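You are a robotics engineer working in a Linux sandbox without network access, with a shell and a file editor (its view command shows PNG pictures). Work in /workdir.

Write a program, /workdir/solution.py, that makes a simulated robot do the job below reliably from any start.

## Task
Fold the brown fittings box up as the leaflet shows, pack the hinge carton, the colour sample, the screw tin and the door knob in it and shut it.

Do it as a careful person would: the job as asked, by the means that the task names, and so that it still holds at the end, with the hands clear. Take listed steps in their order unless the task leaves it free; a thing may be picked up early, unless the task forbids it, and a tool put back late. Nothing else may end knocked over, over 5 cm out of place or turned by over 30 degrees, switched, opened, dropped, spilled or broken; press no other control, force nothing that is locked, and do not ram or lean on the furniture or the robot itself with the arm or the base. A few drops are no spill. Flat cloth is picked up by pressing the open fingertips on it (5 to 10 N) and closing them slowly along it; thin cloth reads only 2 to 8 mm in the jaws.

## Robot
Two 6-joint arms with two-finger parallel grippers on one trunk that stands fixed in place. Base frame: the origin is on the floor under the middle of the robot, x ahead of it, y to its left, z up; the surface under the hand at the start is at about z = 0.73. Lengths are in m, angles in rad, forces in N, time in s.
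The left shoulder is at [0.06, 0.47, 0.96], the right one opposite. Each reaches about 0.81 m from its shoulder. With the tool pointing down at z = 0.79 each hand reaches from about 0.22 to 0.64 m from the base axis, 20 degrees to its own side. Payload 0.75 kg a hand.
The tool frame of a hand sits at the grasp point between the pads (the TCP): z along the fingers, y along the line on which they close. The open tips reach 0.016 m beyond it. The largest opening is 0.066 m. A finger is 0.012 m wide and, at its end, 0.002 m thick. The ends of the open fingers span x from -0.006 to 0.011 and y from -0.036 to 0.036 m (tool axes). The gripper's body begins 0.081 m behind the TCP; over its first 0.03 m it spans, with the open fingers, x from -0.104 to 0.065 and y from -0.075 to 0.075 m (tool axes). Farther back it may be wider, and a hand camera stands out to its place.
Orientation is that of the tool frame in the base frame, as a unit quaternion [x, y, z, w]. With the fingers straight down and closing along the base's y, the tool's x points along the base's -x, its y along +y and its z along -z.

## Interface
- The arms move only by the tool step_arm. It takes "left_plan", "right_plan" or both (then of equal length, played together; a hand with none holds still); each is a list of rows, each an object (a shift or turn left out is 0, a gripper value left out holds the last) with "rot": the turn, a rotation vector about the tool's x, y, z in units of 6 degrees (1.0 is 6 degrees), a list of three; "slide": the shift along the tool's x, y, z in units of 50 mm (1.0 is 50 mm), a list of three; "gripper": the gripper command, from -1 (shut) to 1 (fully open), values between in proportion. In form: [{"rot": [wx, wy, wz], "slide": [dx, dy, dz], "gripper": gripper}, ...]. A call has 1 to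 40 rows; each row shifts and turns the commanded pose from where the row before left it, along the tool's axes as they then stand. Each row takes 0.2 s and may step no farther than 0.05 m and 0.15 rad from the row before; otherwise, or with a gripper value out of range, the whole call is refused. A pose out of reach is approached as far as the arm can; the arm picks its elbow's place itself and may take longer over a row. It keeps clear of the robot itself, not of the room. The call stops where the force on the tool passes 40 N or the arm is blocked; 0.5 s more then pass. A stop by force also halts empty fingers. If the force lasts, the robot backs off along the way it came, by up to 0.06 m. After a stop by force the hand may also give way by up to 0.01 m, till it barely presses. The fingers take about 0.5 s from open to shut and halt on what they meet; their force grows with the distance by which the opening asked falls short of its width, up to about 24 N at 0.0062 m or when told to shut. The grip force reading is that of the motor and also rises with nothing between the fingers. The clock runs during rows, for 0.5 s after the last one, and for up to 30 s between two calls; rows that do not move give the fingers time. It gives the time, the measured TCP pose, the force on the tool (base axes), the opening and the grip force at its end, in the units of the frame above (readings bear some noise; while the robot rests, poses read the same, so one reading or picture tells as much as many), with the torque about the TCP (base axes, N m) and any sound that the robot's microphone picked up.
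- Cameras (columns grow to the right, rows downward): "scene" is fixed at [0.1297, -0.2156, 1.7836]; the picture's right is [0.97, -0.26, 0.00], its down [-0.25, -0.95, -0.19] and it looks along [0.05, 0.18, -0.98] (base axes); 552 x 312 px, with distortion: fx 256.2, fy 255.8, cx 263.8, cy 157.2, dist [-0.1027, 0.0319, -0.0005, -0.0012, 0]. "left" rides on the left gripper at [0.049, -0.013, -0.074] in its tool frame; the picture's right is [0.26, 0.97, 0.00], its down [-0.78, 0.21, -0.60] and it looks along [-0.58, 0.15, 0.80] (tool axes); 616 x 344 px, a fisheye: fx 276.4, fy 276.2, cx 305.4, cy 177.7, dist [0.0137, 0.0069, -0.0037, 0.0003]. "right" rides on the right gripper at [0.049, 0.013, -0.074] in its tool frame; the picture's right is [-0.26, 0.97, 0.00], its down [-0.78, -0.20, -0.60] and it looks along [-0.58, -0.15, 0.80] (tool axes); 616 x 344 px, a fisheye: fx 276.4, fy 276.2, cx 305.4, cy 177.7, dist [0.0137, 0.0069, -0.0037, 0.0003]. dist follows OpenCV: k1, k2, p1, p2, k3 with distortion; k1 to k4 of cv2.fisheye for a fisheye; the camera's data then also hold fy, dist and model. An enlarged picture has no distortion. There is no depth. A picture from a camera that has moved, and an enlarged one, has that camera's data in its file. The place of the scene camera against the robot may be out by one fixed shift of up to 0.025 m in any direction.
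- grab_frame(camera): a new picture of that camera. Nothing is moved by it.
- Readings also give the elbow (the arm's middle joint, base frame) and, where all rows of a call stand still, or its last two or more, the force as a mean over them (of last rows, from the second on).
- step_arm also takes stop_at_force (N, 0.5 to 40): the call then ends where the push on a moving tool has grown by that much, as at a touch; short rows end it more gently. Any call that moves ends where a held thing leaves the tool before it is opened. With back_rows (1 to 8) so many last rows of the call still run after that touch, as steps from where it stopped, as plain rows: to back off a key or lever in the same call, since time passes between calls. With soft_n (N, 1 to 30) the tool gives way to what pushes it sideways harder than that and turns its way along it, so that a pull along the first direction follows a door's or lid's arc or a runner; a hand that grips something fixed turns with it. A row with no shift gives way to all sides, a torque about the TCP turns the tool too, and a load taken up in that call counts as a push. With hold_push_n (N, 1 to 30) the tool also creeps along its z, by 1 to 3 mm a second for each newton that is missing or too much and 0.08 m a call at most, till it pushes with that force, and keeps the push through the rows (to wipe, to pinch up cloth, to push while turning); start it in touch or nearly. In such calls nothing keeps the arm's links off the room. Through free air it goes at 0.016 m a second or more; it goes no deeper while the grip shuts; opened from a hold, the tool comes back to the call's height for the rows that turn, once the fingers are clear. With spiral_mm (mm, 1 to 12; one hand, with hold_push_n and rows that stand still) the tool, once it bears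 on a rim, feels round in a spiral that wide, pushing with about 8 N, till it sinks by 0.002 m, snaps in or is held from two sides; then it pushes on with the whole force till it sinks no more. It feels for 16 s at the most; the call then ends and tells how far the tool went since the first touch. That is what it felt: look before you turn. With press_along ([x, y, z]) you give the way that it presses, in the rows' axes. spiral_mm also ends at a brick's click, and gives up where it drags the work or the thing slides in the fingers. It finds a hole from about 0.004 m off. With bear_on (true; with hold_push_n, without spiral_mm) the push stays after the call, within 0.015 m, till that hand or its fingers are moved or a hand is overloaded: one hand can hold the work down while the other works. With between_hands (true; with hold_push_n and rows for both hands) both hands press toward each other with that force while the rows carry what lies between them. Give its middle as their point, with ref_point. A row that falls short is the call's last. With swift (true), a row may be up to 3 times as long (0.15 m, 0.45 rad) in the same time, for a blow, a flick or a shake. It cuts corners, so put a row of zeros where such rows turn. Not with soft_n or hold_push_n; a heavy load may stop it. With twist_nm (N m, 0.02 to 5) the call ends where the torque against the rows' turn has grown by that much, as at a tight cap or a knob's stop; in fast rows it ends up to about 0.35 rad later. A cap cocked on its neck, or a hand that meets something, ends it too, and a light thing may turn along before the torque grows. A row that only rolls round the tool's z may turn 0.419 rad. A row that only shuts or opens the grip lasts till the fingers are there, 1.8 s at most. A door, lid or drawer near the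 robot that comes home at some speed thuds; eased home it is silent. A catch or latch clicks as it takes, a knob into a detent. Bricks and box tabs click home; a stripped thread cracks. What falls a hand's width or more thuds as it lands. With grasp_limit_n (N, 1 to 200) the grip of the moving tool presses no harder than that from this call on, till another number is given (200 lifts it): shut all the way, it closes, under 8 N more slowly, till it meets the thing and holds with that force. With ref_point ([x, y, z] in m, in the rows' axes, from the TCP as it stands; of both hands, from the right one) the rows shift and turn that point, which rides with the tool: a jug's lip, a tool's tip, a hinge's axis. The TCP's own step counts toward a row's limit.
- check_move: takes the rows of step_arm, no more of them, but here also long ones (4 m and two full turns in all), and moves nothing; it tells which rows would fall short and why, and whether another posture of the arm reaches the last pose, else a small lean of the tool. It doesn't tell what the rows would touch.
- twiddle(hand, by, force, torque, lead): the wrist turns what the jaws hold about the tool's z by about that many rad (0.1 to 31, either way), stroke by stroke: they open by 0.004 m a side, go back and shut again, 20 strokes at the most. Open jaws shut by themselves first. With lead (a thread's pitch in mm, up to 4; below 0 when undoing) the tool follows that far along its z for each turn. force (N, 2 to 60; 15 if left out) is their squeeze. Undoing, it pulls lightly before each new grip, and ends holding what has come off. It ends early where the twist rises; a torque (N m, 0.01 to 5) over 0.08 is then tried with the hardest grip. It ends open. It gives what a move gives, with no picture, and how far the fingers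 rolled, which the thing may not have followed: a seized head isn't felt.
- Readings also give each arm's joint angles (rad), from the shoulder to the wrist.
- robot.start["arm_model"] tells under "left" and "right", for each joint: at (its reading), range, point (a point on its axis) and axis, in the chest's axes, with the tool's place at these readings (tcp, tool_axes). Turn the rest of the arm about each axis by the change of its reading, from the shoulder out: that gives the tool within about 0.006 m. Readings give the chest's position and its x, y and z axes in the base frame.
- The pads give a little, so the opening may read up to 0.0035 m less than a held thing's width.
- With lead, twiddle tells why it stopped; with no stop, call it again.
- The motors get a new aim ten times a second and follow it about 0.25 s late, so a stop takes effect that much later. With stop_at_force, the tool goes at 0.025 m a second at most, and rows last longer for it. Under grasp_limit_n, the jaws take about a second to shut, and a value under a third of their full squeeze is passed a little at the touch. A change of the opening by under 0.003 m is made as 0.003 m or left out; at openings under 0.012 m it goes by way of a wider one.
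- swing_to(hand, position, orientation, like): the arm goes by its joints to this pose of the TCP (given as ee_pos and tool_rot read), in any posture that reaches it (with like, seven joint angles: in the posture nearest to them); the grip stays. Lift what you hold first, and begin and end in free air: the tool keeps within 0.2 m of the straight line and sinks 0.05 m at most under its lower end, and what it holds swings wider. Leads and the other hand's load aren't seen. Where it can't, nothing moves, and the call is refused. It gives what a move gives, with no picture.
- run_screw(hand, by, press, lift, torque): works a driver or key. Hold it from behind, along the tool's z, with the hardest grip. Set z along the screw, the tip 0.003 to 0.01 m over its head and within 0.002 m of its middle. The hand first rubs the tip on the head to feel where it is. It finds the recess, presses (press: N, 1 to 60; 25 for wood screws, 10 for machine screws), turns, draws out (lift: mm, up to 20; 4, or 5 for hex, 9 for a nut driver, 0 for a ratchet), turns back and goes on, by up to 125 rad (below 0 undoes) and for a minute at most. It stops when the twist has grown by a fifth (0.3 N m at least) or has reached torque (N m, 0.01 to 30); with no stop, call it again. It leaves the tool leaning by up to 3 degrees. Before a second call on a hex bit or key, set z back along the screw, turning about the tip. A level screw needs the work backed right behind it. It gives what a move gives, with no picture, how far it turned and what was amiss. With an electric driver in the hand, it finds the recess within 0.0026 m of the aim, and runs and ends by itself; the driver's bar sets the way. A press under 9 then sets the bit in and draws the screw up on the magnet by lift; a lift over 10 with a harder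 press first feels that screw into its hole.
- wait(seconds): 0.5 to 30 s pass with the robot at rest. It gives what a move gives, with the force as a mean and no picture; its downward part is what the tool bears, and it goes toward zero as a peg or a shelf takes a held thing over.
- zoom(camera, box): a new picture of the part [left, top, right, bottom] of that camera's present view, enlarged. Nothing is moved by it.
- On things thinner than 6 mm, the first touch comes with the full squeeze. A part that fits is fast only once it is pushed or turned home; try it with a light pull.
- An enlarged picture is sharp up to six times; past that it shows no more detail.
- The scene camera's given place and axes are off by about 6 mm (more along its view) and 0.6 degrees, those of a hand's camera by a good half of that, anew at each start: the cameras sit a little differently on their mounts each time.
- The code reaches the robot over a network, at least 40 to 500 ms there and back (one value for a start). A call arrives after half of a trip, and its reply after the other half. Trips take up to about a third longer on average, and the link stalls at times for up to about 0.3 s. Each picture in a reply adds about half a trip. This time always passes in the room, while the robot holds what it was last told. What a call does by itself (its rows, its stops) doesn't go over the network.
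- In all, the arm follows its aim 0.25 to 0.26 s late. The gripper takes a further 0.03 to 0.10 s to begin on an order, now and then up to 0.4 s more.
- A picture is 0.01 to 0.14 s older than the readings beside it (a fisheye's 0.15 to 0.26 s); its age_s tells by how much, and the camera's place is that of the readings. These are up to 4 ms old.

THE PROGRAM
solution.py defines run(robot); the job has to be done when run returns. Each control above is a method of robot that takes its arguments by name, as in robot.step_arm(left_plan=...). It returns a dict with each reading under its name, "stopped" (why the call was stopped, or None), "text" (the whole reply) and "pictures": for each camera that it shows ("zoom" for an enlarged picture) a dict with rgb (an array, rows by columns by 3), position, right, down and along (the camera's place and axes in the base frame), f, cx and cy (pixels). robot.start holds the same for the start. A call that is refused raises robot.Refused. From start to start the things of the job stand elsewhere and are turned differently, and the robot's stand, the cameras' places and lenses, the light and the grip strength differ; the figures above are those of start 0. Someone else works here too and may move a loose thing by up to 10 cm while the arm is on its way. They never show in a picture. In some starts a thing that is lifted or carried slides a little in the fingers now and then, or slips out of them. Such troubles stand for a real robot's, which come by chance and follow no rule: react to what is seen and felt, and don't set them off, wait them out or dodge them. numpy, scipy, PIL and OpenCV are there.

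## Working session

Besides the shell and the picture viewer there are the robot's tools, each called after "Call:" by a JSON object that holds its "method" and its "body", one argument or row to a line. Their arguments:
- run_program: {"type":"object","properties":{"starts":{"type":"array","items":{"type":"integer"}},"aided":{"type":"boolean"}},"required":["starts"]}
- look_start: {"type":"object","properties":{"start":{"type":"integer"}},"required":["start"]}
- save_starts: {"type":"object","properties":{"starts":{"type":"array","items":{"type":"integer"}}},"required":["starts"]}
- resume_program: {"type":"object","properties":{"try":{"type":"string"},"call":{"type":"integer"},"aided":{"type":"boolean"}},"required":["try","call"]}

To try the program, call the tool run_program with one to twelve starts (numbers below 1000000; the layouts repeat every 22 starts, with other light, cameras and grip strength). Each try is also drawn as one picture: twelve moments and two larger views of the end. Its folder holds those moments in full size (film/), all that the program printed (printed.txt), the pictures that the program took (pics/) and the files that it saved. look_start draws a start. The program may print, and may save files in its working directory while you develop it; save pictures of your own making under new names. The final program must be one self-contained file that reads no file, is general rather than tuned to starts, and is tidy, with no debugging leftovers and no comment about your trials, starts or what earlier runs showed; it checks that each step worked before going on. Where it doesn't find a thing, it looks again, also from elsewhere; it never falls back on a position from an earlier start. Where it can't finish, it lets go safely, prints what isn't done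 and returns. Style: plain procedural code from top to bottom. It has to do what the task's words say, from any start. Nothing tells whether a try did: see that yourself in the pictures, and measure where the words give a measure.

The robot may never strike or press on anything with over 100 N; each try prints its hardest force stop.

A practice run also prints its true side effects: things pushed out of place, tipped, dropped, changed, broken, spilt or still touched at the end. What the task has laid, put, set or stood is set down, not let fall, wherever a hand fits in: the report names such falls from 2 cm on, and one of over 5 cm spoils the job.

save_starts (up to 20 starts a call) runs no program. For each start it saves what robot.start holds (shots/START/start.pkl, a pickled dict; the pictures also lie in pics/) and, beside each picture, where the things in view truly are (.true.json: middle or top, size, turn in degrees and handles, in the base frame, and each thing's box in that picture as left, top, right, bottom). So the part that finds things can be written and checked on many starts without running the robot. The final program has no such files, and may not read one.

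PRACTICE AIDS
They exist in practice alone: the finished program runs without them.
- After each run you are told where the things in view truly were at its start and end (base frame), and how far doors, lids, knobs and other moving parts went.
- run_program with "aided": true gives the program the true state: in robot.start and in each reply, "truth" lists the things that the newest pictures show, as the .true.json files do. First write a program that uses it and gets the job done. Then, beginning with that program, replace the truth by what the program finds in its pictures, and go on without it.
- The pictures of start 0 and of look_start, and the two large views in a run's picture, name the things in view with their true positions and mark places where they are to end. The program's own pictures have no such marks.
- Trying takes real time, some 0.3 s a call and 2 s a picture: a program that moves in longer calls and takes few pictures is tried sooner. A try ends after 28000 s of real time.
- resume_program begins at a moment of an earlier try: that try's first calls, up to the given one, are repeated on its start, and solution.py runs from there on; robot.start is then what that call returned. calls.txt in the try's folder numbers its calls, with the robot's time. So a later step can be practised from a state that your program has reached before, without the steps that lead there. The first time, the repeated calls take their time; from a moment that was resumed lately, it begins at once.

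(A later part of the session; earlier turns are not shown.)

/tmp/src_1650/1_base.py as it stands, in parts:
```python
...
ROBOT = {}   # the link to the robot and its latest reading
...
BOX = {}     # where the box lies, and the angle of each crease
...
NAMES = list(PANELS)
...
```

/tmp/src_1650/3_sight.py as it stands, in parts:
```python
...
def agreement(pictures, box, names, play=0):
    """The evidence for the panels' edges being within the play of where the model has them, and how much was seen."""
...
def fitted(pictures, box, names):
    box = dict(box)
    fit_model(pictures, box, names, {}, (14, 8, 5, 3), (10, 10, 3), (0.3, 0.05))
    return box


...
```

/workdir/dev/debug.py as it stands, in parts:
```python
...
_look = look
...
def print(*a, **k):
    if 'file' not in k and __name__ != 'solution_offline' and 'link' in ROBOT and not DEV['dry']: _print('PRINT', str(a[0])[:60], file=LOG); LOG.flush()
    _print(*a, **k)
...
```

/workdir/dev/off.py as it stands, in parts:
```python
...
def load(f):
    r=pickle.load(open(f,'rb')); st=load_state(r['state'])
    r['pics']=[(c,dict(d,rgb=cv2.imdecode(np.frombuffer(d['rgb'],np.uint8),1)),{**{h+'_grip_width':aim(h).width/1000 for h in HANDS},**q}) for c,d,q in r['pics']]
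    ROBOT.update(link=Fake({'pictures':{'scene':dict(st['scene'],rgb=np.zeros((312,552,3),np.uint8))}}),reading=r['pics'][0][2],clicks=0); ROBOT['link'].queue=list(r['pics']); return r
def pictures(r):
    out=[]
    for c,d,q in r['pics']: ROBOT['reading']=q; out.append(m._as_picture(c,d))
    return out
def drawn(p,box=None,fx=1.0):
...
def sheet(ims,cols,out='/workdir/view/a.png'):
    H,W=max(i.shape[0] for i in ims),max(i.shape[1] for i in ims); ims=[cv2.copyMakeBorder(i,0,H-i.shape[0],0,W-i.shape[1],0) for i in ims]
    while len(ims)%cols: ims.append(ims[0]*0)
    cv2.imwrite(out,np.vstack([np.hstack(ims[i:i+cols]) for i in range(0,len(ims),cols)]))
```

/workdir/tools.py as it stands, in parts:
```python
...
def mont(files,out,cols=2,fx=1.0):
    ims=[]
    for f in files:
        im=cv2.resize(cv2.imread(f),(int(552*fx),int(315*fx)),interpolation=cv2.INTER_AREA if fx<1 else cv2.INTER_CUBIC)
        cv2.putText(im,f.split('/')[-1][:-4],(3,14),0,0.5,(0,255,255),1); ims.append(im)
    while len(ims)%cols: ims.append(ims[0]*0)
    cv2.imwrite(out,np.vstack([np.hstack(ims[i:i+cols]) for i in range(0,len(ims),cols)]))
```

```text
truly, at the start (base frame, m): brown fittings box middle [0.417, 0.049, 0.731], turned -176.0 degrees; hinge carton middle [0.487, -0.324, 0.741], turned 168.0 degrees; brown fittings box inside top [0.417, 0.047, 0.733], turned -176.0 degrees; colour sample middle [0.584, -0.453, 0.739], turned 93.0 degrees; screw tin middle [0.569, 0.416, 0.74], turned -51.0 degrees; door knob middle [0.439, 0.391, 0.741], turned 81.0 degrees; brown fittings box front wall middle [0.409, 0.161, 0.731], turned to 0.0 degrees (shut 90.0, open 0.0); brown fittings box wall top middle [0.407, 0.19, 0.731], turned to -0.0 degrees (shut 90.0, open 0.0); brown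 fittings box inner wall middle [0.405, 0.218, 0.732], turned to -0.0 degrees (shut 90.0, open 0.0); brown fittings box right front ear middle [0.292, 0.153, 0.732], turned to 0.0 degrees (shut 90.0, open 0.0); brown fittings box left front ear middle [0.526, 0.17, 0.732], turned to 0.0 degrees (shut 90.0, open 0.0); brown fittings box right side middle [0.3, 0.041, 0.731], turned to -0.0 degrees (shut 90.0, open 0.0); brown fittings box left side middle [0.534, 0.057, 0.731], turned to -0.0 degrees (shut 90.0, open 0.0); brown fittings box back wall middle [0.425, -0.063, 0.731], turned to -0.0 degrees (shut 90.0, open 0.0); brown fittings box right lid wing middle [0.326, -0.181, 0.731], turned to 0.0 degrees (shut 90.0, open 0.0); brown fittings box right back ear middle [0.308, -0.071, 0.731], turned to 0.0 degrees (shut 90.0, open 0.0)
truly, at the end (base frame, m): brown fittings box middle [0.394, 0.054, 0.731], turned -175.0 degrees; brown fittings box inside top [0.394, 0.052, 0.733], turned -175.0 degrees; brown fittings box wall top middle [0.387, 0.137, 0.783], turned to 86.7 degrees (shut 90.0, open 0.0); brown fittings box back wall middle [0.401, -0.034, 0.757], turned to 87.7 degrees (shut 90.0, open 0.0); brown fittings box front wall middle [0.387, 0.14, 0.757], turned to 89.4 degrees (shut 90.0, open 0.0); brown fittings box inner wall middle [0.388, 0.133, 0.758], turned to 92.5 degrees (shut 90.0, open 0.0); brown fittings box right back ear middle [0.338, -0.035, 0.757], turned to 89.5 degrees (shut 90.0, open 0.0); brown fittings box lid flap middle [0.388, 0.129, 0.755], turned to 85.1 degrees (shut 90.0, open 0.0); brown fittings box lid middle [0.395, 0.047, 0.779], turned to 94.6 degrees (shut 90.0, open 0.0); brown fittings box right lid wing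 middle [0.31, 0.042, 0.759], turned to 96.9 degrees (shut 90.0, open 0.0); brown fittings box right side middle [0.303, 0.046, 0.757], turned to 89.9 degrees (shut 90.0, open 0.0); brown fittings box left lid wing middle [0.48, 0.056, 0.759], turned to 92.3 degrees (shut 90.0, open 0.0); brown fittings box left side middle [0.485, 0.061, 0.757], turned to 89.9 degrees (shut 90.0, open 0.0); concealed hinge middle [0.425, -0.565, 0.752], turned -90.0 degrees; hinge holder middle [0.483, -0.565, 0.742], turned -90.0 degrees; concealed hinge middle [0.545, -0.565, 0.752], turned -90.0 degrees
truly, parts that move: brown fittings box front wall turns from 90 (shut) to 0 (open) degrees: 0 at the start, 0 to 90.5 on the way, 89.4 at the end; brown fittings box wall top turns from 90 (shut) to 0 (open) degrees: -0 at the start, -0 to 97.7 on the way, 86.7 at the end; brown fittings box inner wall turns from 90 (shut) to 0 (open) degrees: -0 at the start, -0 to 109.7 on the way, 92.5 at the end; brown fittings box right front ear turns from 90 (shut) to 0 (open) degrees: 0 at the start, -45.1 to 150 on the way, 89.6 at the end; brown fittings box left front ear turns from 90 (shut) to 0 (open) degrees: 0 at the start, -42.4 to 149.5 on the way, 89.6 at the end; brown fittings box right side turns from 90 (shut) to 0 (open) degrees: -0 at the start, -0.4 to 151 on the way, 89.9 at the end; brown fittings box left side turns from 90 (shut) to 0 (open) degrees: -0 at the start, -0 to 149.9 on the way, 89.9 at the end; brown fittings box back wall turns from 90 (shut) to 0 (open) degrees: -0 at the start, -0.8 to 90.5 on the way, 87.7 at the end

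start 137: the program ran to its end; ended at 1021 s after 499 calls; force stops 0; side effects: none; picture: runs/087_start137/film.png
truly, at the start (base frame, m): brown fittings box middle [0.461, -0.015, 0.731], turned -171.0 degrees; hinge carton middle [0.297, -0.492, 0.741], turned -133.0 degrees; brown fittings box inside top [0.461, -0.017, 0.733], turned -171.0 degrees; colour sample middle [0.281, -0.374, 0.739], turned -27.0 degrees; screw tin middle [0.584, 0.226, 0.74], turned -128.0 degrees; door knob middle [0.354, 0.304, 0.741], turned 78.0 degrees; brown fittings box right front ear middle [0.327, 0.077, 0.731], turned to -0.0 degrees (shut 90.0, open 0.0); brown fittings box front wall middle [0.443, 0.096, 0.731], turned to -0.0 degrees (shut 90.0, open 0.0); brown fittings box wall top middle [0.438, 0.124, 0.731], turned to -0.0 degrees (shut 90.0, open 0.0); brown fittings box inner wall middle [0.433, 0.152, 0.731], turned to -0.0 degrees (shut 90.0, open 0.0); brown fittings box right side middle [0.345, -0.034, 0.731], turned to 0.0 degrees (shut 90.0, open 0.0); brown fittings box lid flap middle [0.514, -0.332, 0.731], turned to 0.0 degrees (shut 90.0, open 0.0); brown fittings box right lid wing middle [0.392, -0.252, 0.731], turned to 0.0 degrees (shut 90.0, open 0.0); brown fittings box lid middle [0.497, -0.231, 0.731], turned to 0.0 degrees (shut 90.0, open 0.0); brown fittings box left front ear middle [0.558, 0.115, 0.731], turned to -0.0 degrees (shut 90.0, open 0.0); brown fittings box left lid wing middle [0.603, -0.217, 0.731], turned to 0.0 degrees (shut 90.0, open 0.0)
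truly, at the end (base frame, m): brown fittings box inside top [0.394, 0.044, 0.733], turned 180.0 degrees; brown fittings box wall top middle [0.394, 0.129, 0.783], turned to 84.6 degrees (shut 90.0, open 0.0); brown fittings box back wall middle [0.394, -0.041, 0.757], turned to 89.0 degrees (shut 90.0, open 0.0); brown fittings box front wall middle [0.394, 0.133, 0.757], turned to 89.5 degrees (shut 90.0, open 0.0); brown fittings box right back ear middle [0.331, -0.038, 0.757], turned to 89.5 degrees (shut 90.0, open 0.0); brown fittings box inner wall middle [0.394, 0.126, 0.758], turned to 94.6 degrees (shut 90.0, open 0.0); brown fittings box lid flap middle [0.394, 0.122, 0.755], turned to 86.7 degrees (shut 90.0, open 0.0); brown fittings box lid middle [0.394, 0.04, 0.779], turned to 93.3 degrees (shut 90.0, open 0.0); brown fittings box right lid wing middle [0.307, 0.042, 0.759], turned to 90.7 degrees (shut 90.0, open 0.0); brown fittings box right side middle [0.303, 0.046, 0.757], turned to 89.5 degrees (shut 90.0, open 0.0); brown fittings box left lid wing middle [0.48, 0.042, 0.759], turned to 93.9 degrees (shut 90.0, open 0.0); brown fittings box left side middle [0.486, 0.046, 0.757], turned to 89.5 degrees (shut 90.0, open 0.0); leaflet middle [0.747, -0.094, 0.863], turned -80.0 degrees
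truly, parts that move: brown fittings box right front ear turns from 90 (shut) to 0 (open) degrees: -0 at the start, -37 to 150.4 on the way, 89.6 at the end; brown fittings box front wall turns from 90 (shut) to 0 (open) degrees: -0 at the start, -0 to 90.5 on the way, 89.5 at the end; brown fittings box wall top turns from 90 (shut) to 0 (open) degrees: -0 at the start, -0 to 97.7 on the way, 84.6 at the end; brown fittings box inner wall turns from 90 (shut) to 0 (open) degrees: -0 at the start, -0 to 111.3 on the way, 94.6 at the end; brown fittings box right side turns from 90 (shut) to 0 (open) degrees: 0 at the start, 0 to 149.1 on the way, 89.5 at the end; brown fittings box lid flap turns from 90 (shut) to 0 (open) degrees: 0 at the start, -20.9 to 114.1 on the way, 86.7 at the end; brown fittings box right lid wing turns from 90 (shut) to 0 (open) degrees: 0 at the start, 0 to 159.3 on the way, 90.7 at the end; brown fittings box lid turns from 90 (shut) to 0 (open) degrees: 0 at the start, -8 to 93.3 on the way, 93.3 at the end

start 138: the program ran to its end; ended at 1100 s after 527 calls; force stops 0; side effects: none; picture: runs/087_start138/film.png
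truly, at the start (base frame, m): brown fittings box middle [0.47, -0.011, 0.731], turned 13.0 degrees; hinge carton middle [0.512, -0.386, 0.741], turned 114.0 degrees; brown fittings box inside top [0.469, -0.01, 0.733], turned 13.0 degrees; colour sample middle [0.38, -0.341, 0.739], turned -96.0 degrees; screw tin middle [0.292, 0.396, 0.74], turned -63.0 degrees; door knob middle [0.388, 0.435, 0.741], turned 66.0 degrees; brown fittings box left lid wing middle [0.315, 0.181, 0.731], turned to 0.0 degrees (shut 90.0, open 0.0); brown fittings box left back ear middle [0.33, 0.071, 0.731], turned to 0.0 degrees (shut 90.0, open 0.0); brown fittings box lid middle [0.42, 0.202, 0.731], turned to 0.0 degrees (shut 90.0, open 0.0); brown fittings box back wall middle [0.444, 0.098, 0.731], turned to -0.0 degrees (shut 90.0, open 0.0); brown fittings box left side middle [0.356, -0.038, 0.731], turned to 0.0 degrees (shut 90.0, open 0.0); brown fittings box lid flap middle [0.396, 0.302, 0.731], turned to 0.0 degrees (shut 90.0, open 0.0); brown fittings box left front ear middle [0.381, -0.147, 0.731], turned to -0.0 degrees (shut 90.0, open 0.0); brown fittings box right lid wing middle [0.523, 0.23, 0.731], turned to 0.0 degrees (shut 90.0, open 0.0); brown fittings box right back ear middle [0.558, 0.124, 0.731], turned to 0.0 degrees (shut 90.0, open 0.0); brown fittings box front wall middle [0.495, -0.121, 0.731], turned to -0.0 degrees (shut 90.0, open 0.0)
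truly, at the end (base frame, m): brown fittings box middle [0.395, -0.036, 0.731], turned 0.0 degrees; brown fittings box wall top middle [0.394, -0.12, 0.783], turned to 87.2 degrees (shut 90.0, open 0.0); brown fittings box back wall middle [0.396, 0.051, 0.757], turned to 87.7 degrees (shut 90.0, open 0.0); brown fittings box front wall middle [0.394, -0.123, 0.757], turned to 89.4 degrees (shut 90.0, open 0.0); brown fittings box inner wall middle [0.394, -0.116, 0.758], turned to 91.9 degrees (shut 90.0, open 0.0); brown fittings box lid flap middle [0.394, -0.111, 0.755], turned to 85.2 degrees (shut 90.0, open 0.0); brown fittings box lid middle [0.395, -0.029, 0.779], turned to 94.6 degrees (shut 90.0, open 0.0); brown fittings box left lid wing middle [0.309, -0.031, 0.759], turned to 93.2 degrees (shut 90.0, open 0.0); brown fittings box left side middle [0.303, -0.036, 0.757], turned to 89.9 degrees (shut 90.0, open 0.0); brown fittings box right lid wing middle [0.48, -0.032, 0.759], turned to 95.8 degrees (shut 90.0, open 0.0); brown fittings box right side middle [0.486, -0.037, 0.757], turned to 91.4 degrees (shut 90.0, open 0.0); concealed hinge middle [0.326, -0.615, 0.752], turned -90.0 degrees; hinge holder middle [0.383, -0.615, 0.742], turned -90.0 degrees; concealed hinge middle [0.446, -0.615, 0.752], turned -90.0 degrees; leaflet middle [0.734, -0.081, 0.863], turned -86.0 degrees
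truly, parts that move: brown fittings box left lid wing turns from 90 (shut) to 0 (open) degrees: 0 at the start, 0 to 158 on the way, 93.2 at the end; brown fittings box left back ear turns from 90 (shut) to 0 (open) degrees: 0 at the start, -37.4 to 150.8 on the way, 89.5 at the end; brown fittings box lid turns from 90 (shut) to 0 (open) degrees: 0 at the start, -7.4 to 94.6 on the way, 94.6 at the end; brown fittings box back wall turns from 90 (shut) to 0 (open) degrees: -0 at the start, -1.4 to 90.5 on the way, 87.7 at the end; brown fittings box left side turns from 90 (shut) to 0 (open) degrees: 0 at the start, 0 to 148.8 on the way, 89.9 at the end; brown fittings box lid flap turns from 90 (shut) to 0 (open) degrees: 0 at the start, -21.2 to 111.3 on the way, 85.2 at the end; brown fittings box left front ear turns from 90 (shut) to 0 (open) degrees: -0 at the start, -37.4 to 149.9 on the way, 89.6 at the end; brown fittings box right lid wing turns from 90 (shut) to 0 (open) degrees: 0 at the start, 0 to 164.2 on the way, 95.8 at the end

start 139: the program ran to its end; ended at 1059 s after 531 calls; force stops 0; side effects: none; picture: runs/087_start139/film.png
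truly, at the start (base frame, m): brown fittings box middle [0.41, -0.046, 0.731], turned 163.0 degrees; hinge carton middle [0.6, -0.426, 0.741], turned 69.0 degrees; brown fittings box inside top [0.409, -0.047, 0.733], turned 163.0 degrees; colour sample middle [0.342, -0.493, 0.739], turned 145.0 degrees; screw tin middle [0.315, 0.197, 0.74], turned 130.0 degrees; door knob middle [0.364, 0.266, 0.741], turned 94.0 degrees; brown fittings box left lid wing middle [0.447, -0.29, 0.731], turned to 0.0 degrees (shut 90.0, open 0.0); brown fittings box right front ear middle [0.331, 0.096, 0.731], turned to -0.0 degrees (shut 90.0, open 0.0); brown fittings box lid middle [0.346, -0.255, 0.731], turned to 0.0 degrees (shut 90.0, open 0.0); brown fittings box lid flap middle [0.316, -0.353, 0.731], turned to 0.0 degrees (shut 90.0, open 0.0); brown fittings box right side middle [0.298, -0.011, 0.731], turned to 0.0 degrees (shut 90.0, open 0.0); brown fittings box front wall middle [0.443, 0.062, 0.731], turned to -0.0 degrees (shut 90.0, open 0.0); brown fittings box wall top middle [0.451, 0.089, 0.731], turned to -0.0 degrees (shut 90.0, open 0.0); brown fittings box inner wall middle [0.459, 0.117, 0.731], turned to -0.0 degrees (shut 90.0, open 0.0); brown fittings box left back ear middle [0.489, -0.187, 0.731], turned to 0.0 degrees (shut 90.0, open 0.0); brown fittings box back wall middle [0.377, -0.153, 0.731], turned to -0.0 degrees (shut 90.0, open 0.0)
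truly, at the end (base frame, m): brown fittings box middle [0.392, 0.055, 0.731], turned -179.0 degrees; brown fittings box inside top [0.392, 0.053, 0.733], turned -179.0 degrees; brown fittings box wall top middle [0.391, 0.139, 0.783], turned to 85.2 degrees (shut 90.0, open 0.0); brown fittings box front wall middle [0.391, 0.142, 0.757], turned to 89.5 degrees (shut 90.0, open 0.0); brown fittings box back wall middle [0.392, -0.033, 0.757], turned to 87.7 degrees (shut 90.0, open 0.0); brown fittings box inner wall middle [0.391, 0.135, 0.758], turned to 93.9 degrees (shut 90.0, open 0.0); brown fittings box right back ear middle [0.329, -0.029, 0.757], turned to 89.5 degrees (shut 90.0, open 0.0); brown fittings box lid flap middle [0.391, 0.13, 0.755], turned to 85.1 degrees (shut 90.0, open 0.0); brown fittings box lid middle [0.392, 0.048, 0.779], turned to 94.6 degrees (shut 90.0, open 0.0); brown fittings box right lid wing middle [0.306, 0.05, 0.759], turned to 94.7 degrees (shut 90.0, open 0.0); brown fittings box right side middle [0.3, 0.054, 0.757], turned to 90.0 degrees (shut 90.0, open 0.0); brown fittings box left lid wing middle [0.477, 0.051, 0.759], turned to 94.5 degrees (shut 90.0, open 0.0); brown fittings box left side middle [0.483, 0.056, 0.757], turned to 91.0 degrees (shut 90.0, open 0.0); leaflet middle [0.767, -0.076, 0.863], turned -105.0 degrees
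truly, parts that move: brown fittings box left lid wing turns from 90 (shut) to 0 (open) degrees: 0 at the start, 0 to 160.8 on the way, 94.5 at the end; brown fittings box right front ear turns from 90 (shut) to 0 (open) degrees: -0 at the start, -61.9 to 149.6 on the way, 89.6 at the end; brown fittings box lid turns from 90 (shut) to 0 (open) degrees: 0 at the start, -7.6 to 94.6 on the way, 94.6 at the end; brown fittings box lid flap turns from 90 (shut) to 0 (open) degrees: 0 at the start, -20.4 to 114.7 on the way, 85.1 at the end; brown fittings box right side turns from 90 (shut) to 0 (open) degrees: 0 at the start, 0 to 155.5 on the way, 90 at the end; brown fittings box front wall turns from 90 (shut) to 0 (open) degrees: -0 at the start, -0 to 90.5 on the way, 89.5 at the end; brown fittings box wall top turns from 90 (shut) to 0 (open) degrees: -0 at the start, -0 to 97.9 on the way, 85.2 at the end; brown fittings box inner wall turns from 90 (shut) to 0 (open) degrees: -0 at the start, -0 to 110.8 on the way, 93.9 at the end
```

```bash
cd /workdir; cp -r src /tmp/src_1900; for d in runs/087_*; do echo "## $d"; grep -E "PRINT|!!|failed|Trace|END|>> (retrieve|lay_flat|pack|shut|drag)" $d/log.txt | cut -c1-150 | tr '\n' ';' | sed 's/ call [0-9]* t[0-9]*//g' | cut -c1-900; echo; done
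```

```text
## runs/087_start121
>> drag_blank;   !! 281 ['heard: click, click'];>> pack_hingecarton;>> pack_coloursample;>> pack_screwtin;>> pack_screwtin;>> pack_doorknob;>> shut_lid;END t1098 calls 554 cpu 37;

## runs/087_start126
>> drag_blank;>> drag_blank;   !! 356 ['heard: click, click'];   look failed the box is not to be seen;PRINT the box is not to be seen; looking again;>> pack_hingecarton;>> pack_coloursample;>> pack_screwtin;>> pack_doorknob;>> shut_lid;END t1417 calls 597 cpu 41;

## runs/087_start129
>> drag_blank;   !! 249 ['heard: click, click'];>> pack_hingecarton;>> pack_coloursample;>> pack_screwtin;>> pack_doorknob;>> pack_doorknob;>> pack_doorknob;>> shut_lid;END t1001 calls 488 cpu 34;

## runs/087_start131
>> drag_blank;>> drag_blank;   !! 282 ['stopped in row 6 (right hand):  at 45 N  ['fold:1907', 'raise_front:1558'] [1. 0. 0.] [ 1. -1. -0.];PRINT a move was stopped: stopped in row 6 (right hand): the force;   !! 351 ['heard: click, click'];>> pack_hingecarton;>> pack_coloursample;>> pack_screwtin;>> pack_doorknob;>> shut_lid;END t1249 calls 573 cpu 38;

## runs/087_start132
>> drag_blank;   !! 292 ['heard: click, click'];>> pack_hingecarton;>> pack_coloursample;>> pack_screwtin;>> pack_doorknob;>> shut_lid;END t1080 calls 523 cpu 36;

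## runs/087_start133
>> drag_blank;   !! 304 ['heard: click, click'];>> pack_hingecarton;>> pack_coloursample;>> pack_screwtin;>> pack_doorknob;>> shut_lid;END t1113 calls 552 cpu 37;

## runs/087_start134
>> drag_blank;>> drag_blank;   !! 257 ['heard: click, click'];>> pack_hingecarton;>> pack_coloursample;>> pack_screwtin;>> pack_doorknob;>> shut_lid;END t1200 calls 503 cpu 36;

## runs/087_start135
>> drag_blank;>> drag_blank;   !! 281 ['heard: click, click'];>> pack_hingecarton;>> pack_coloursample;>> pack_screwtin;>> pack_doorknob;>> shut_lid;END t1065 calls 501 cpu 35;

## runs/087_start136
>> drag_blank;   !! 277 ['heard: click, click'];>> pack_hingecarton;>> pack_coloursample;>> pack_screwtin;>> pack_doorknob;>> shut_lid;END t1197 calls 516 cpu 36;

## runs/087_start137
>> drag_blank;   !! 282 ['heard: click, click'];>> pack_hingecarton;>> pack_coloursample;>> pack_screwtin;>> pack_doorknob;>> shut_lid;END t1021 calls 499 cpu 35;

## runs/087_start138
>> drag_blank;>> drag_blank;   !! 308 ['heard: click, click'];>> pack_hingecarton;>> pack_coloursample;>> pack_screwtin;>> pack_doorknob;>> shut_lid;END t1099 calls 527 cpu 39;

## runs/087_start139
>> drag_blank;>> drag_blank;   !! 318 ['heard: click, click'];>> pack_hingecarton;>> pack_coloursample;>> pack_screwtin;>> pack_doorknob;>> shut_lid;END t1059 calls 531 cpu 36;
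```

```bash
cd /workdir; one(){ grep -A$3 -m1 "$2" runs/087_start$1/log.txt | cut -c1-170; echo; }; one 131 raise_front 14; one 126 "press_tabs" 22; one 121 pack_screwtin 14; one 129 pack_doorknob 16; sed -n 1550,1560p runs/087_start131/solution.py
```

```text
>> raise_front call 273 t552
#277 t559 look box 394 -31 -92.7 err -1.9 3.1 0.3 
   !! 282 ['stopped in row 6 (right hand):  at 45 N  ['fold:1907', 'raise_front:1558'] [1. 0. 0.] [ 1. -1. -0.]
PRINT a move was stopped: stopped in row 6 (right hand): the force
#289 t580 look box 395 -33 -92.4 err -2.5 1.3 -0.4 ns=89(80.2) fw=2(-0.1)
>> raise_front call 289 t580
#293 t587 look box 395 -32 -92.5 err -3.1 2.2 -0.5 ns=87(80.2)
#307 t619 look box 394 -31 -92.8 err -1.9 1.3 0.2 fw=43(41.3)
>> bend_wall_top call 307 t619
#311 t627 look box 393 -31 -92.7 err -3.3 1.2 0.3 
#326 t661 look box 395 -31 -92.9 err -1.4 1.7 0.1 wt=35(33.0) fw=39(39.2)
>> roll_front_over call 326 t661
#330 t669 look box 394 -32 -92.8 err -2.4 1.4 0.2 
#345 t702 look box 394 -31 -92.9 err -1.7 2.1 0.1 iw=108(103.8) fw=90(89.7)
>> press_tabs_home call 345 t702

>> press_tabs_home call 350 t782
#354 t787 look box 389 35 92.1 err 2.7 -2.9 0.1 iw=108(103.2)
   !! 356 ['heard: click, click']
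#361 t802 look box 389 37 92.1 err 2.8 -0.9 0.1 wt=88(80.8) fw=84(89.5) iw=91(98.3)
>> raise_back call 361 t802
#365 t810 look box 388 35 92.2 err 2.3 -2.7 0.2 wt=88(80.8) iw=91(98.3)
#380 t860 look box 389 35 92.4 err 2.2 -3.7 0.4 wt=88(80.6) iw=91(98.5) bw=34(32.5) lid=-3(-0.9)
>> fold_wing_1 call 380 t860
#384 t869 look box 389 36 92.4 err 1.8 -3.5 0.4 wt=88(80.6) iw=91(98.5)
#391 t891 look box 390 38 92.4 err 3.2 -1.1 0.4 wt=88(81.2) iw=91(99.3)
#399 t922 look box 390 39 92.1 err 2.7 0.5 0.1 wt=88(81.3) iw=91(99.2) lid=-3(-8.3) flap=0(-6.1) fw=87(85.6)
#408 t953 look box 389 39 90.7 err 1.7 -3.7 -0.3 wt=88(80.8) iw=91(98.3) bw=35(34.5) flap=0(-6.1) fw=96(96.4)
>> fold_wing_-1 call 408 t953
#412 t961 look box 389 40 90.8 err 2.5 -3.4 -0.2 wt=88(80.8) iw=91(98.3) flap=0(-6.1)
#418 t981 look box 391 43 90.8 err 3.8 -1.2 -0.2 wt=88(81.6) iw=91(98.9) flap=0(-6.1)
   look failed the box is not to be seen
PRINT the box is not to be seen; looking again
#434 t1033 look box 389 44 91.2 err 1.8 -3.2 0.2 wt=88(81.1) iw=91(98.0) nw=89(84.5) bw=33(33.5) flap=0(-8.5)
>> fold_wing_-1 call 434 t1033
#438 t1041 look box 389 44 91.1 err 1.7 -2.6 0.1 wt=88(81.1) iw=91(98.0) nw=89(84.5) flap=0(-8.5)
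#444 t1054 look box 390 47 91.0 err 3.3 -1.3 -0.0 wt=88(81.6) iw=91(98.9) nw=90(84.5) flap=0(-8.5)
#453 t1084 look box 390 47 91.6 err 0.9 -3.8 -0.4 wt=88(81.1) iw=91(98.0) nw=104(95.0) bw=35(33.3) flap=0(-8.5)
>> fold_flap call 453 t1084

>> pack_screwtin call 463 t936
>> park_screwtin call 467 t945
   spot screw tin left [627.  88.] err [-11.   1.] 0
   spot screw tin left [627.  88.] err [-11.   1.] 0
   spot screw tin left [586. 209.] err [  2. -14.] 0
>> pack_screwtin call 486 t974
   spot screw tin left [578. 221.] err [-6. -2.] 0
   spot screw tin left [578. 222.] err [-6. -1.] 0
   spot screw tin left [356.9  78.5] err [-7.1 -0.5] 0
#506 t1006 look box 395 46 92.3 err -6.6 0.1 0.3 
>> pack_doorknob call 506 t1006
   spot door knob left [540. 344.] err [-5. -1.] 0
   spot door knob left [537. 345.] err [-8.  0.] 0
   spot door knob left [432.7  81.5] err [-5.3 -2.5] 0
#528 t1038 look box 395 46 92.3 err -6.7 0.1 0.3 

>> pack_doorknob call 432 t896
   spot door knob left [604. 322.] err [ 2. -3.] 0
   spot door knob left [575. 382.] err [ 16. -33.] 0
>> pack_doorknob call 436 t904
   spot door knob left [558. 412.] err [-1. -3.] 0
>> pack_doorknob call 438 t906
   spot door knob left [559. 413.] err [ 0. -2.] 0
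   spot door knob left [560. 413.] err [ 1. -2.] 0
   spot door knob left [434.7  82.7] err [ 1.7 -3.3] 0
#463 t942 look box 396 43 91.4 err 0.3 -2.1 0.4 
>> shut_lid call 463 t942
#467 t948 look box 397 42 91.1 err 0.8 -2.9 0.1 
#475 t965 look box 396 52 90.6 err 1.6 -2.5 -0.4 lid=52(52.5) bw=92(90.5)
#488 t1001 look box 394 53 90.7 err 0.1 -0.3 0.7 lid=98(94.6) flap=50(85.2) bw=79(87.7)
END t1001 calls 488 cpu 34

def raise_front():
    """One hand lifts the box till the other can get under the front wall and stand it up."""
    hand, lifter = hand_at(1), hand_at(-1)
    come_close({lifter: on_near_side(44, 60), hand: above(under_front(0, 130, 50), 50)})
    move({lifter: [on_near_side(44, 25), on_near_side(44)], hand: [above(under_front(0, 130, 50), 8)]}, pace=15)
    settle(hand)
    grip(lifter, 0, closing=9)
    move({lifter: [on_near_side(0, max(0, 42 - 107 * sin(angle_of("front wall"))))]}, pace=10, still=1)
    move({hand: [under_front(0, 130, 50), under_front(0, 88, 50)]}, pace=10)
    move({lifter: [on_near_side(0), pressing(on_near_side(0), -8 * UP)], hand: [under_front(8, 90, 50)]}, pace=8)
    move({hand: [under_front(angle, 93, 50 - angle / 5) for angle in steps(8, 86, 13)]})
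```

```bash
cd /workdir; for d in runs/087_*; do echo -n "${d:14}: "; grep -E "^>>" $d/log.txt | awk '{print $2}' | uniq -c | awk '$1>1{printf "%s x%s; ",$2,$1}'; echo; done; cat m.py; cat dev/seq.py
```

```text
121: 
126: fold_wing_-1 x2; 
129: pack_doorknob x3; 
131: raise_front x2; 
132: 
133: 
134: drag_blank x2; 
135: drag_blank x2; 
136: 
137: 
138: drag_blank x2; 
139: drag_blank x2; 
import sys,glob,os
from tools import *
run=sorted(glob.glob('runs/*'))[-1] if not os.path.isdir('runs/'+sys.argv[1]) else 'runs/'+sys.argv[1]
a=[x for x in sys.argv[1:] if not os.path.isdir('runs/'+x)]
f=sorted(glob.glob(run+'/pics/*.png'),key=lambda s:int(os.path.basename(s).split('_')[0])); f=[x for x in f if not os.path.basename(x).startswith('000')]
f=eval('f['+a[0]+']'); cols=int(a[1]) if len(a)>1 else 3; fx=float(a[2]) if len(a)>2 else 0.9
mont(f,'view/a.png',cols,fx); print(run,len(f))
import sys,glob,os,re
for d in sorted(glob.glob('runs/%s_*'%sys.argv[1])):
    f=sorted(glob.glob(d+'/pics/*.png'),key=lambda s:int(os.path.basename(s).split('_')[0]))
    s=[(int(os.path.basename(x).split('_')[0]),os.path.basename(x).split('_')[1][0]) for x in f]
    g=[]
    for n,c in s:
        if g and n==g[-1][1]+1: g[-1][1]=n; g[-1][2]+=c
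        else: g.append([n,n,c])
    print(d[-3:],' '.join({'zlr':'I','zl':'f','zr':'f','l':'.','r':'.','lr':':'}.get(x[2],x[2]) for x in g if x[0]>38).replace(' ',''))
```

```bash
cd /workdir; for d in runs/087_*; do tail -2 $d/log.txt | head -1 | cut -c1-150; done; ls runs/087_start126/rec_*look* | tail -22 | head -12; cat > /tmp/q4.py <<'E'
import sys; sys.path.insert(0,'/workdir/dev'); from off import *
out=[]
for f in sorted(glob.glob('/workdir/runs/087_*/rec_*_look.pkl')):
    r=load(f); ps=pictures(r); t=r['truth']
    box=dict(BOX)
    ROBOT['link'].queue=list(r['pics'])
    ev=[]
    om=m.matches
    def mm(p,b,n):
        e,s=agreement(p,b,n); ev.append((round(e/max(s,1),2),round(s))); return om(p,b,n)
    m.matches=mm
    try: m._look(*r['groups'],hands=[c for c,_,_ in r['pics'] if c!='scene'])
    except Exception as e: ev.append(type(e).__name__)
    m.matches=om
    if any(isinstance(e,str) or e[0]<0.3 for e in ev): print(f[18:],ev,r['groups'],flush=True)
E
time python3 /tmp/q4.py
```

```text
#554 t1098 look box 392 56 91.7 err -7.7 2.4 -0.3 lid=99(93.9) bw=78(88.0) flap=49(85.9)
#597 t1417 look box 390 50 90.8 err 2.1 -1.3 -0.2 wt=88(81.5) iw=91(97.6) bw=81(87.6) lid=96(93.8) flap=100(85.9)
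#488 t1001 look box 394 53 90.7 err 0.1 -0.3 0.7 lid=98(94.6) flap=50(85.2) bw=79(87.7)
#573 t1249 look box 395 -46 -91.8 err -2.3 3.0 0.2 bw=87(87.7) lid=90(94.6) flap=74(85.2)
#523 t1080 look box 390 52 92.3 err 3.5 -2.7 0.3 lid=92(93.7) bw=84(87.6) flap=60(86.1)
#552 t1113 look box 396 -54 -93.0 err -0.7 -4.0 -1.0 bw=90(87.7) lid=87(94.2) flap=100(85.6)
#503 t1200 look box 386 45 90.9 err -0.2 -4.6 -0.1 lid=96(94.6) flap=100(85.2) bw=81(87.7)
#501 t1065 look box 398 45 89.3 err -8.3 -2.4 0.3 lid=90(94.6) flap=71(85.1) bw=87(87.7)
#516 t1197 look box 393 55 94.7 err -0.6 0.9 -0.3 bw=87(87.7) flap=67(85.1) lid=90(94.6)
#499 t1021 look box 391 49 90.6 err -2.7 3.0 0.6 flap=60(86.7) lid=93(93.3) bw=83(89.0)
#527 t1099 look box 394 -37 -90.7 err -0.8 -0.5 -0.7 lid=90(94.6) bw=87(87.7) flap=73(85.2)
#531 t1059 look box 394 50 90.7 err 2.1 -5.4 -0.3 lid=91(94.6) flap=73(85.1) bw=86(87.7)
runs/087_start126/rec_061_look.pkl
runs/087_start126/rec_062_look.pkl
runs/087_start126/rec_063_look.pkl
runs/087_start126/rec_064_look.pkl
runs/087_start126/rec_065_look.pkl
runs/087_start126/rec_066_look.pkl
runs/087_start126/rec_067_look.pkl
runs/087_start126/rec_068_look.pkl
runs/087_start126/rec_069_look.pkl
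runs/087_start126/rec_070_look.pkl
runs/087_start126/rec_071_look.pkl
runs/087_start126/rec_072_look.pkl
start126/rec_067_look.pkl [(np.float64(0.18), 134), (np.float64(-0.33), 122), 'RuntimeError'] ({'near wing': (0, 120)},)
real	3m52.781s
user	3m52.434s
sys	0m0.332s
```

```bash
cd /workdir; cat > /tmp/q5.py <<'E'
import sys; sys.path.insert(0,'/workdir/dev'); from off import *
r=load(sys.argv[1]); ps=pictures(r); t=r['truth']; print([p['camera'] for p in ps], BOX['centre'],BOX['heading'],t['centre'],t['heading']); print({k:(round(v),round(t['angles'].get(k,-99))) for k,v in BOX['angles'].items()})
sure=[n for n in NAMES if n!='near wing']
for p in ps: print(agreement([p],BOX,sure))
box=fitted(ps[:2],BOX,sure)
for p in ps: print(agreement([p],box,sure))
sheet([drawn(p,box,1.3) for p in ps[:2]],2)
E
python3 /tmp/q5.py /workdir/runs/087_start126/rec_067_look.pkl; python3 - <<'E'
import glob,os
f=sorted(glob.glob('/workdir/runs/087_start131/pics/*.png'),key=lambda s:int(os.path.basename(s).split('_')[0]))
print([os.path.basename(x) for x in f if 270<int(os.path.basename(x).split('_')[0])<296])
E
```

```text
['scene', 'right', 'scene'] [390.8  42.8 730. ] 90.80483617753083 [389.  45. 730.] -269.0
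{'front wall': (90, 90), 'wall top': (88, 82), 'inner wall': (91, 99), 'back wall': (35, -99), 'lid': (-3, -99), 'flap': (0, -8), 'far side': (90, 91), 'far wing': (94, -99), 'far front ear': (90, 90), 'far back ear': (90, 91), 'near side': (90, 90), 'near wing': (85, 84), 'near front ear': (90, 90), 'near back ear': (90, -99)}
(np.float64(36.04034986162909), np.float64(73.22701877095115))
(np.float64(-8.753095710045848), np.float64(42.45827185360358))
(np.float64(29.110221420445313), np.float64(54.79829764688919))
(np.float64(36.653148327204576), np.float64(88.28372200912054))
(np.float64(-11.91283739147281), np.float64(45.62392840040292))
(np.float64(31.703052948363137), np.float64(59.95773961456926))
['279_zoom.png', '280_left.png', '281_right.png', '283_zoom.png', '284_left.png', '285_right.png']
```

View /workdir/view/a.png

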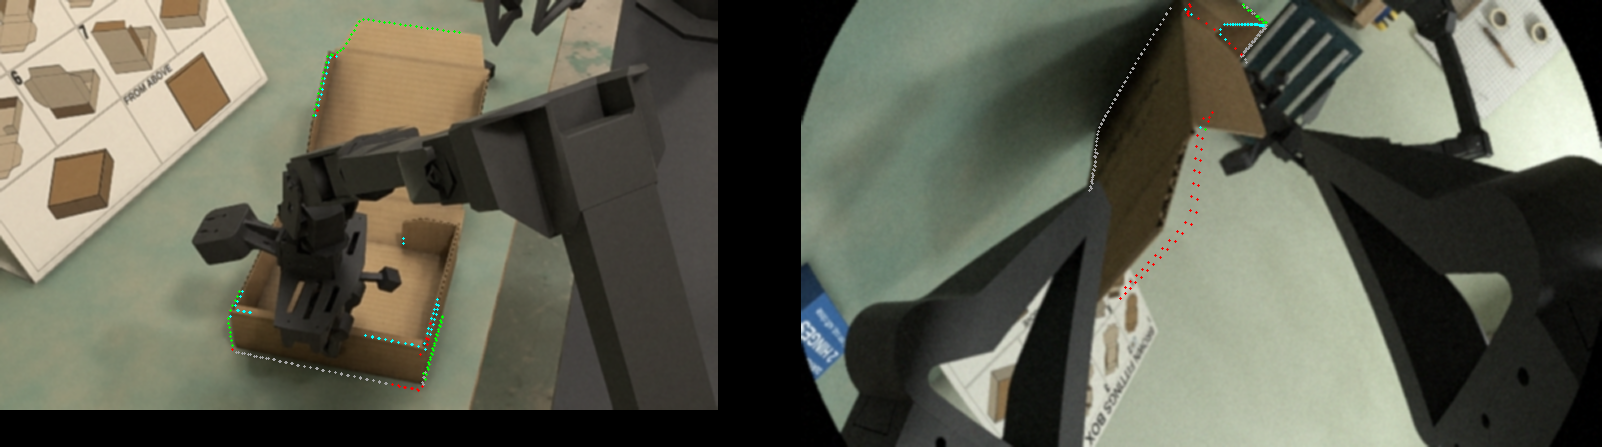

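```bash
cd /workdir; python3 - <<'E'
from tools import *
d='runs/087_start131/pics/'
import glob,os
f=sorted(glob.glob(d+'*.png'),key=lambda s:int(os.path.basename(s).split('_')[0]))
f=[x for x in f if 272<int(os.path.basename(x).split('_')[0])<300]
print(f); mont(f[:6],'view/a.png',3,0.9)
E
sed -n 270,300p runs/087_start131/calls.txt | tr '\n' ';'
```

```text
['runs/087_start131/pics/279_zoom.png', 'runs/087_start131/pics/280_left.png', 'runs/087_start131/pics/281_right.png', 'runs/087_start131/pics/283_zoom.png', 'runs/087_start131/pics/284_left.png', 'runs/087_start131/pics/285_right.png', 'runs/087_start131/pics/298_zoom.png', 'runs/087_start131/pics/299_left.png']
270 552.4 s step_arm;271 552.7 s zoom;272 553.1 s grab_frame;273 553.5 s grab_frame;274 559.2 s step_arm;275 559.5 s zoom;276 559.9 s grab_frame;277 560.3 s grab_frame;278 562.4 s step_arm;279 563.3 s step_arm;280 565.7 s step_arm;281 567.7 s step_arm;282 569.8 s step_arm;283 570.9 s step_arm;284 572.9 s step_arm;285 575.3 s step_arm;286 580.5 s step_arm;287 580.7 s zoom;288 581.1 s grab_frame;289 581.5 s grab_frame;290 587.2 s step_arm;291 587.5 s zoom;292 587.9 s grab_frame;293 588.3 s grab_frame;294 590.4 s step_arm;295 591.4 s step_arm;296 593.8 s step_arm;297 595.5 s step_arm;298 597.5 s step_arm;299 599.6 s step_arm;300 603.0 s step_arm;
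```

View /workdir/view/a.png

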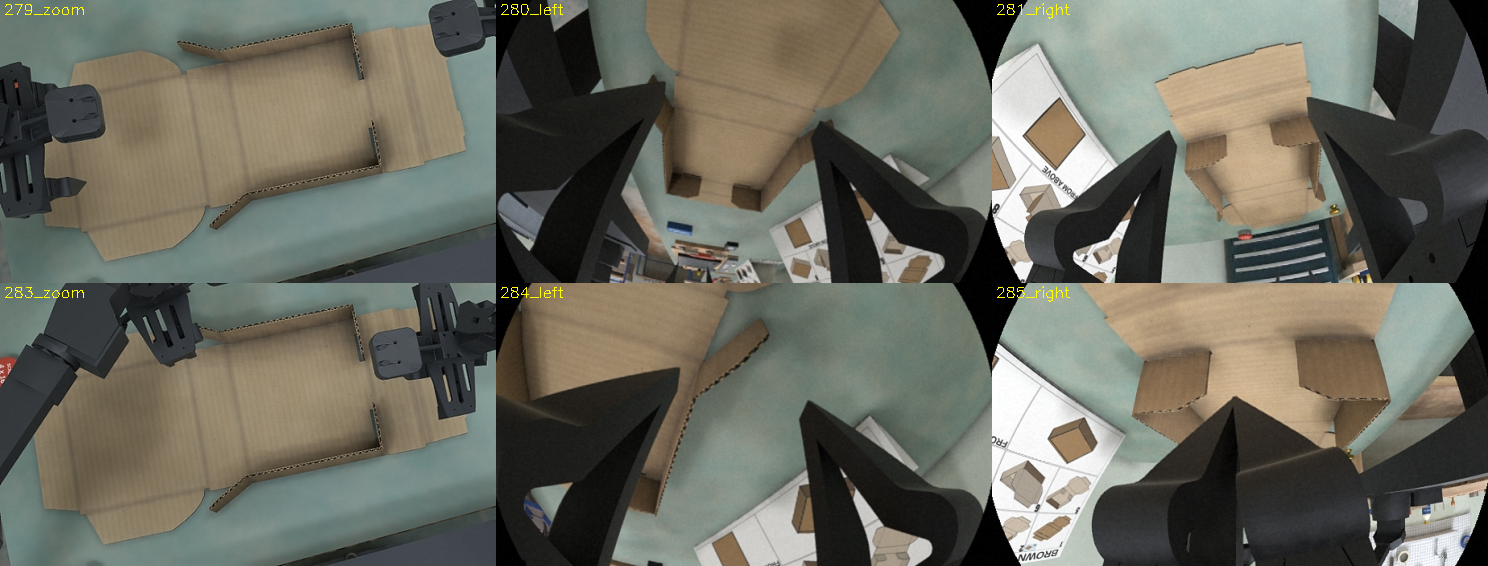

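```bash
cd /workdir; cat > /tmp/q6.py <<'E'
import sys; sys.path.insert(0,'/workdir/dev'); from off import *
ims=[]
for f in sorted(glob.glob('/workdir/runs/%s/rec_*_look.pkl'%sys.argv[1])):
    n=pickle.load(open(f,'rb'))['state']['n']
    if int(sys.argv[2])<=n<=int(sys.argv[3]):
        r=load(f); ps=pictures(r); print(f,n,len(ps)); ims+=[drawn(p,None,0.85) for p in ps[:3]]
sheet(ims,3)
E
python3 /tmp/q6.py 087_start131 272 292
```

```text
/workdir/runs/087_start131/rec_048_look.pkl 274 3
/workdir/runs/087_start131/rec_049_look.pkl 286 3
/workdir/runs/087_start131/rec_050_look.pkl 290 3
```

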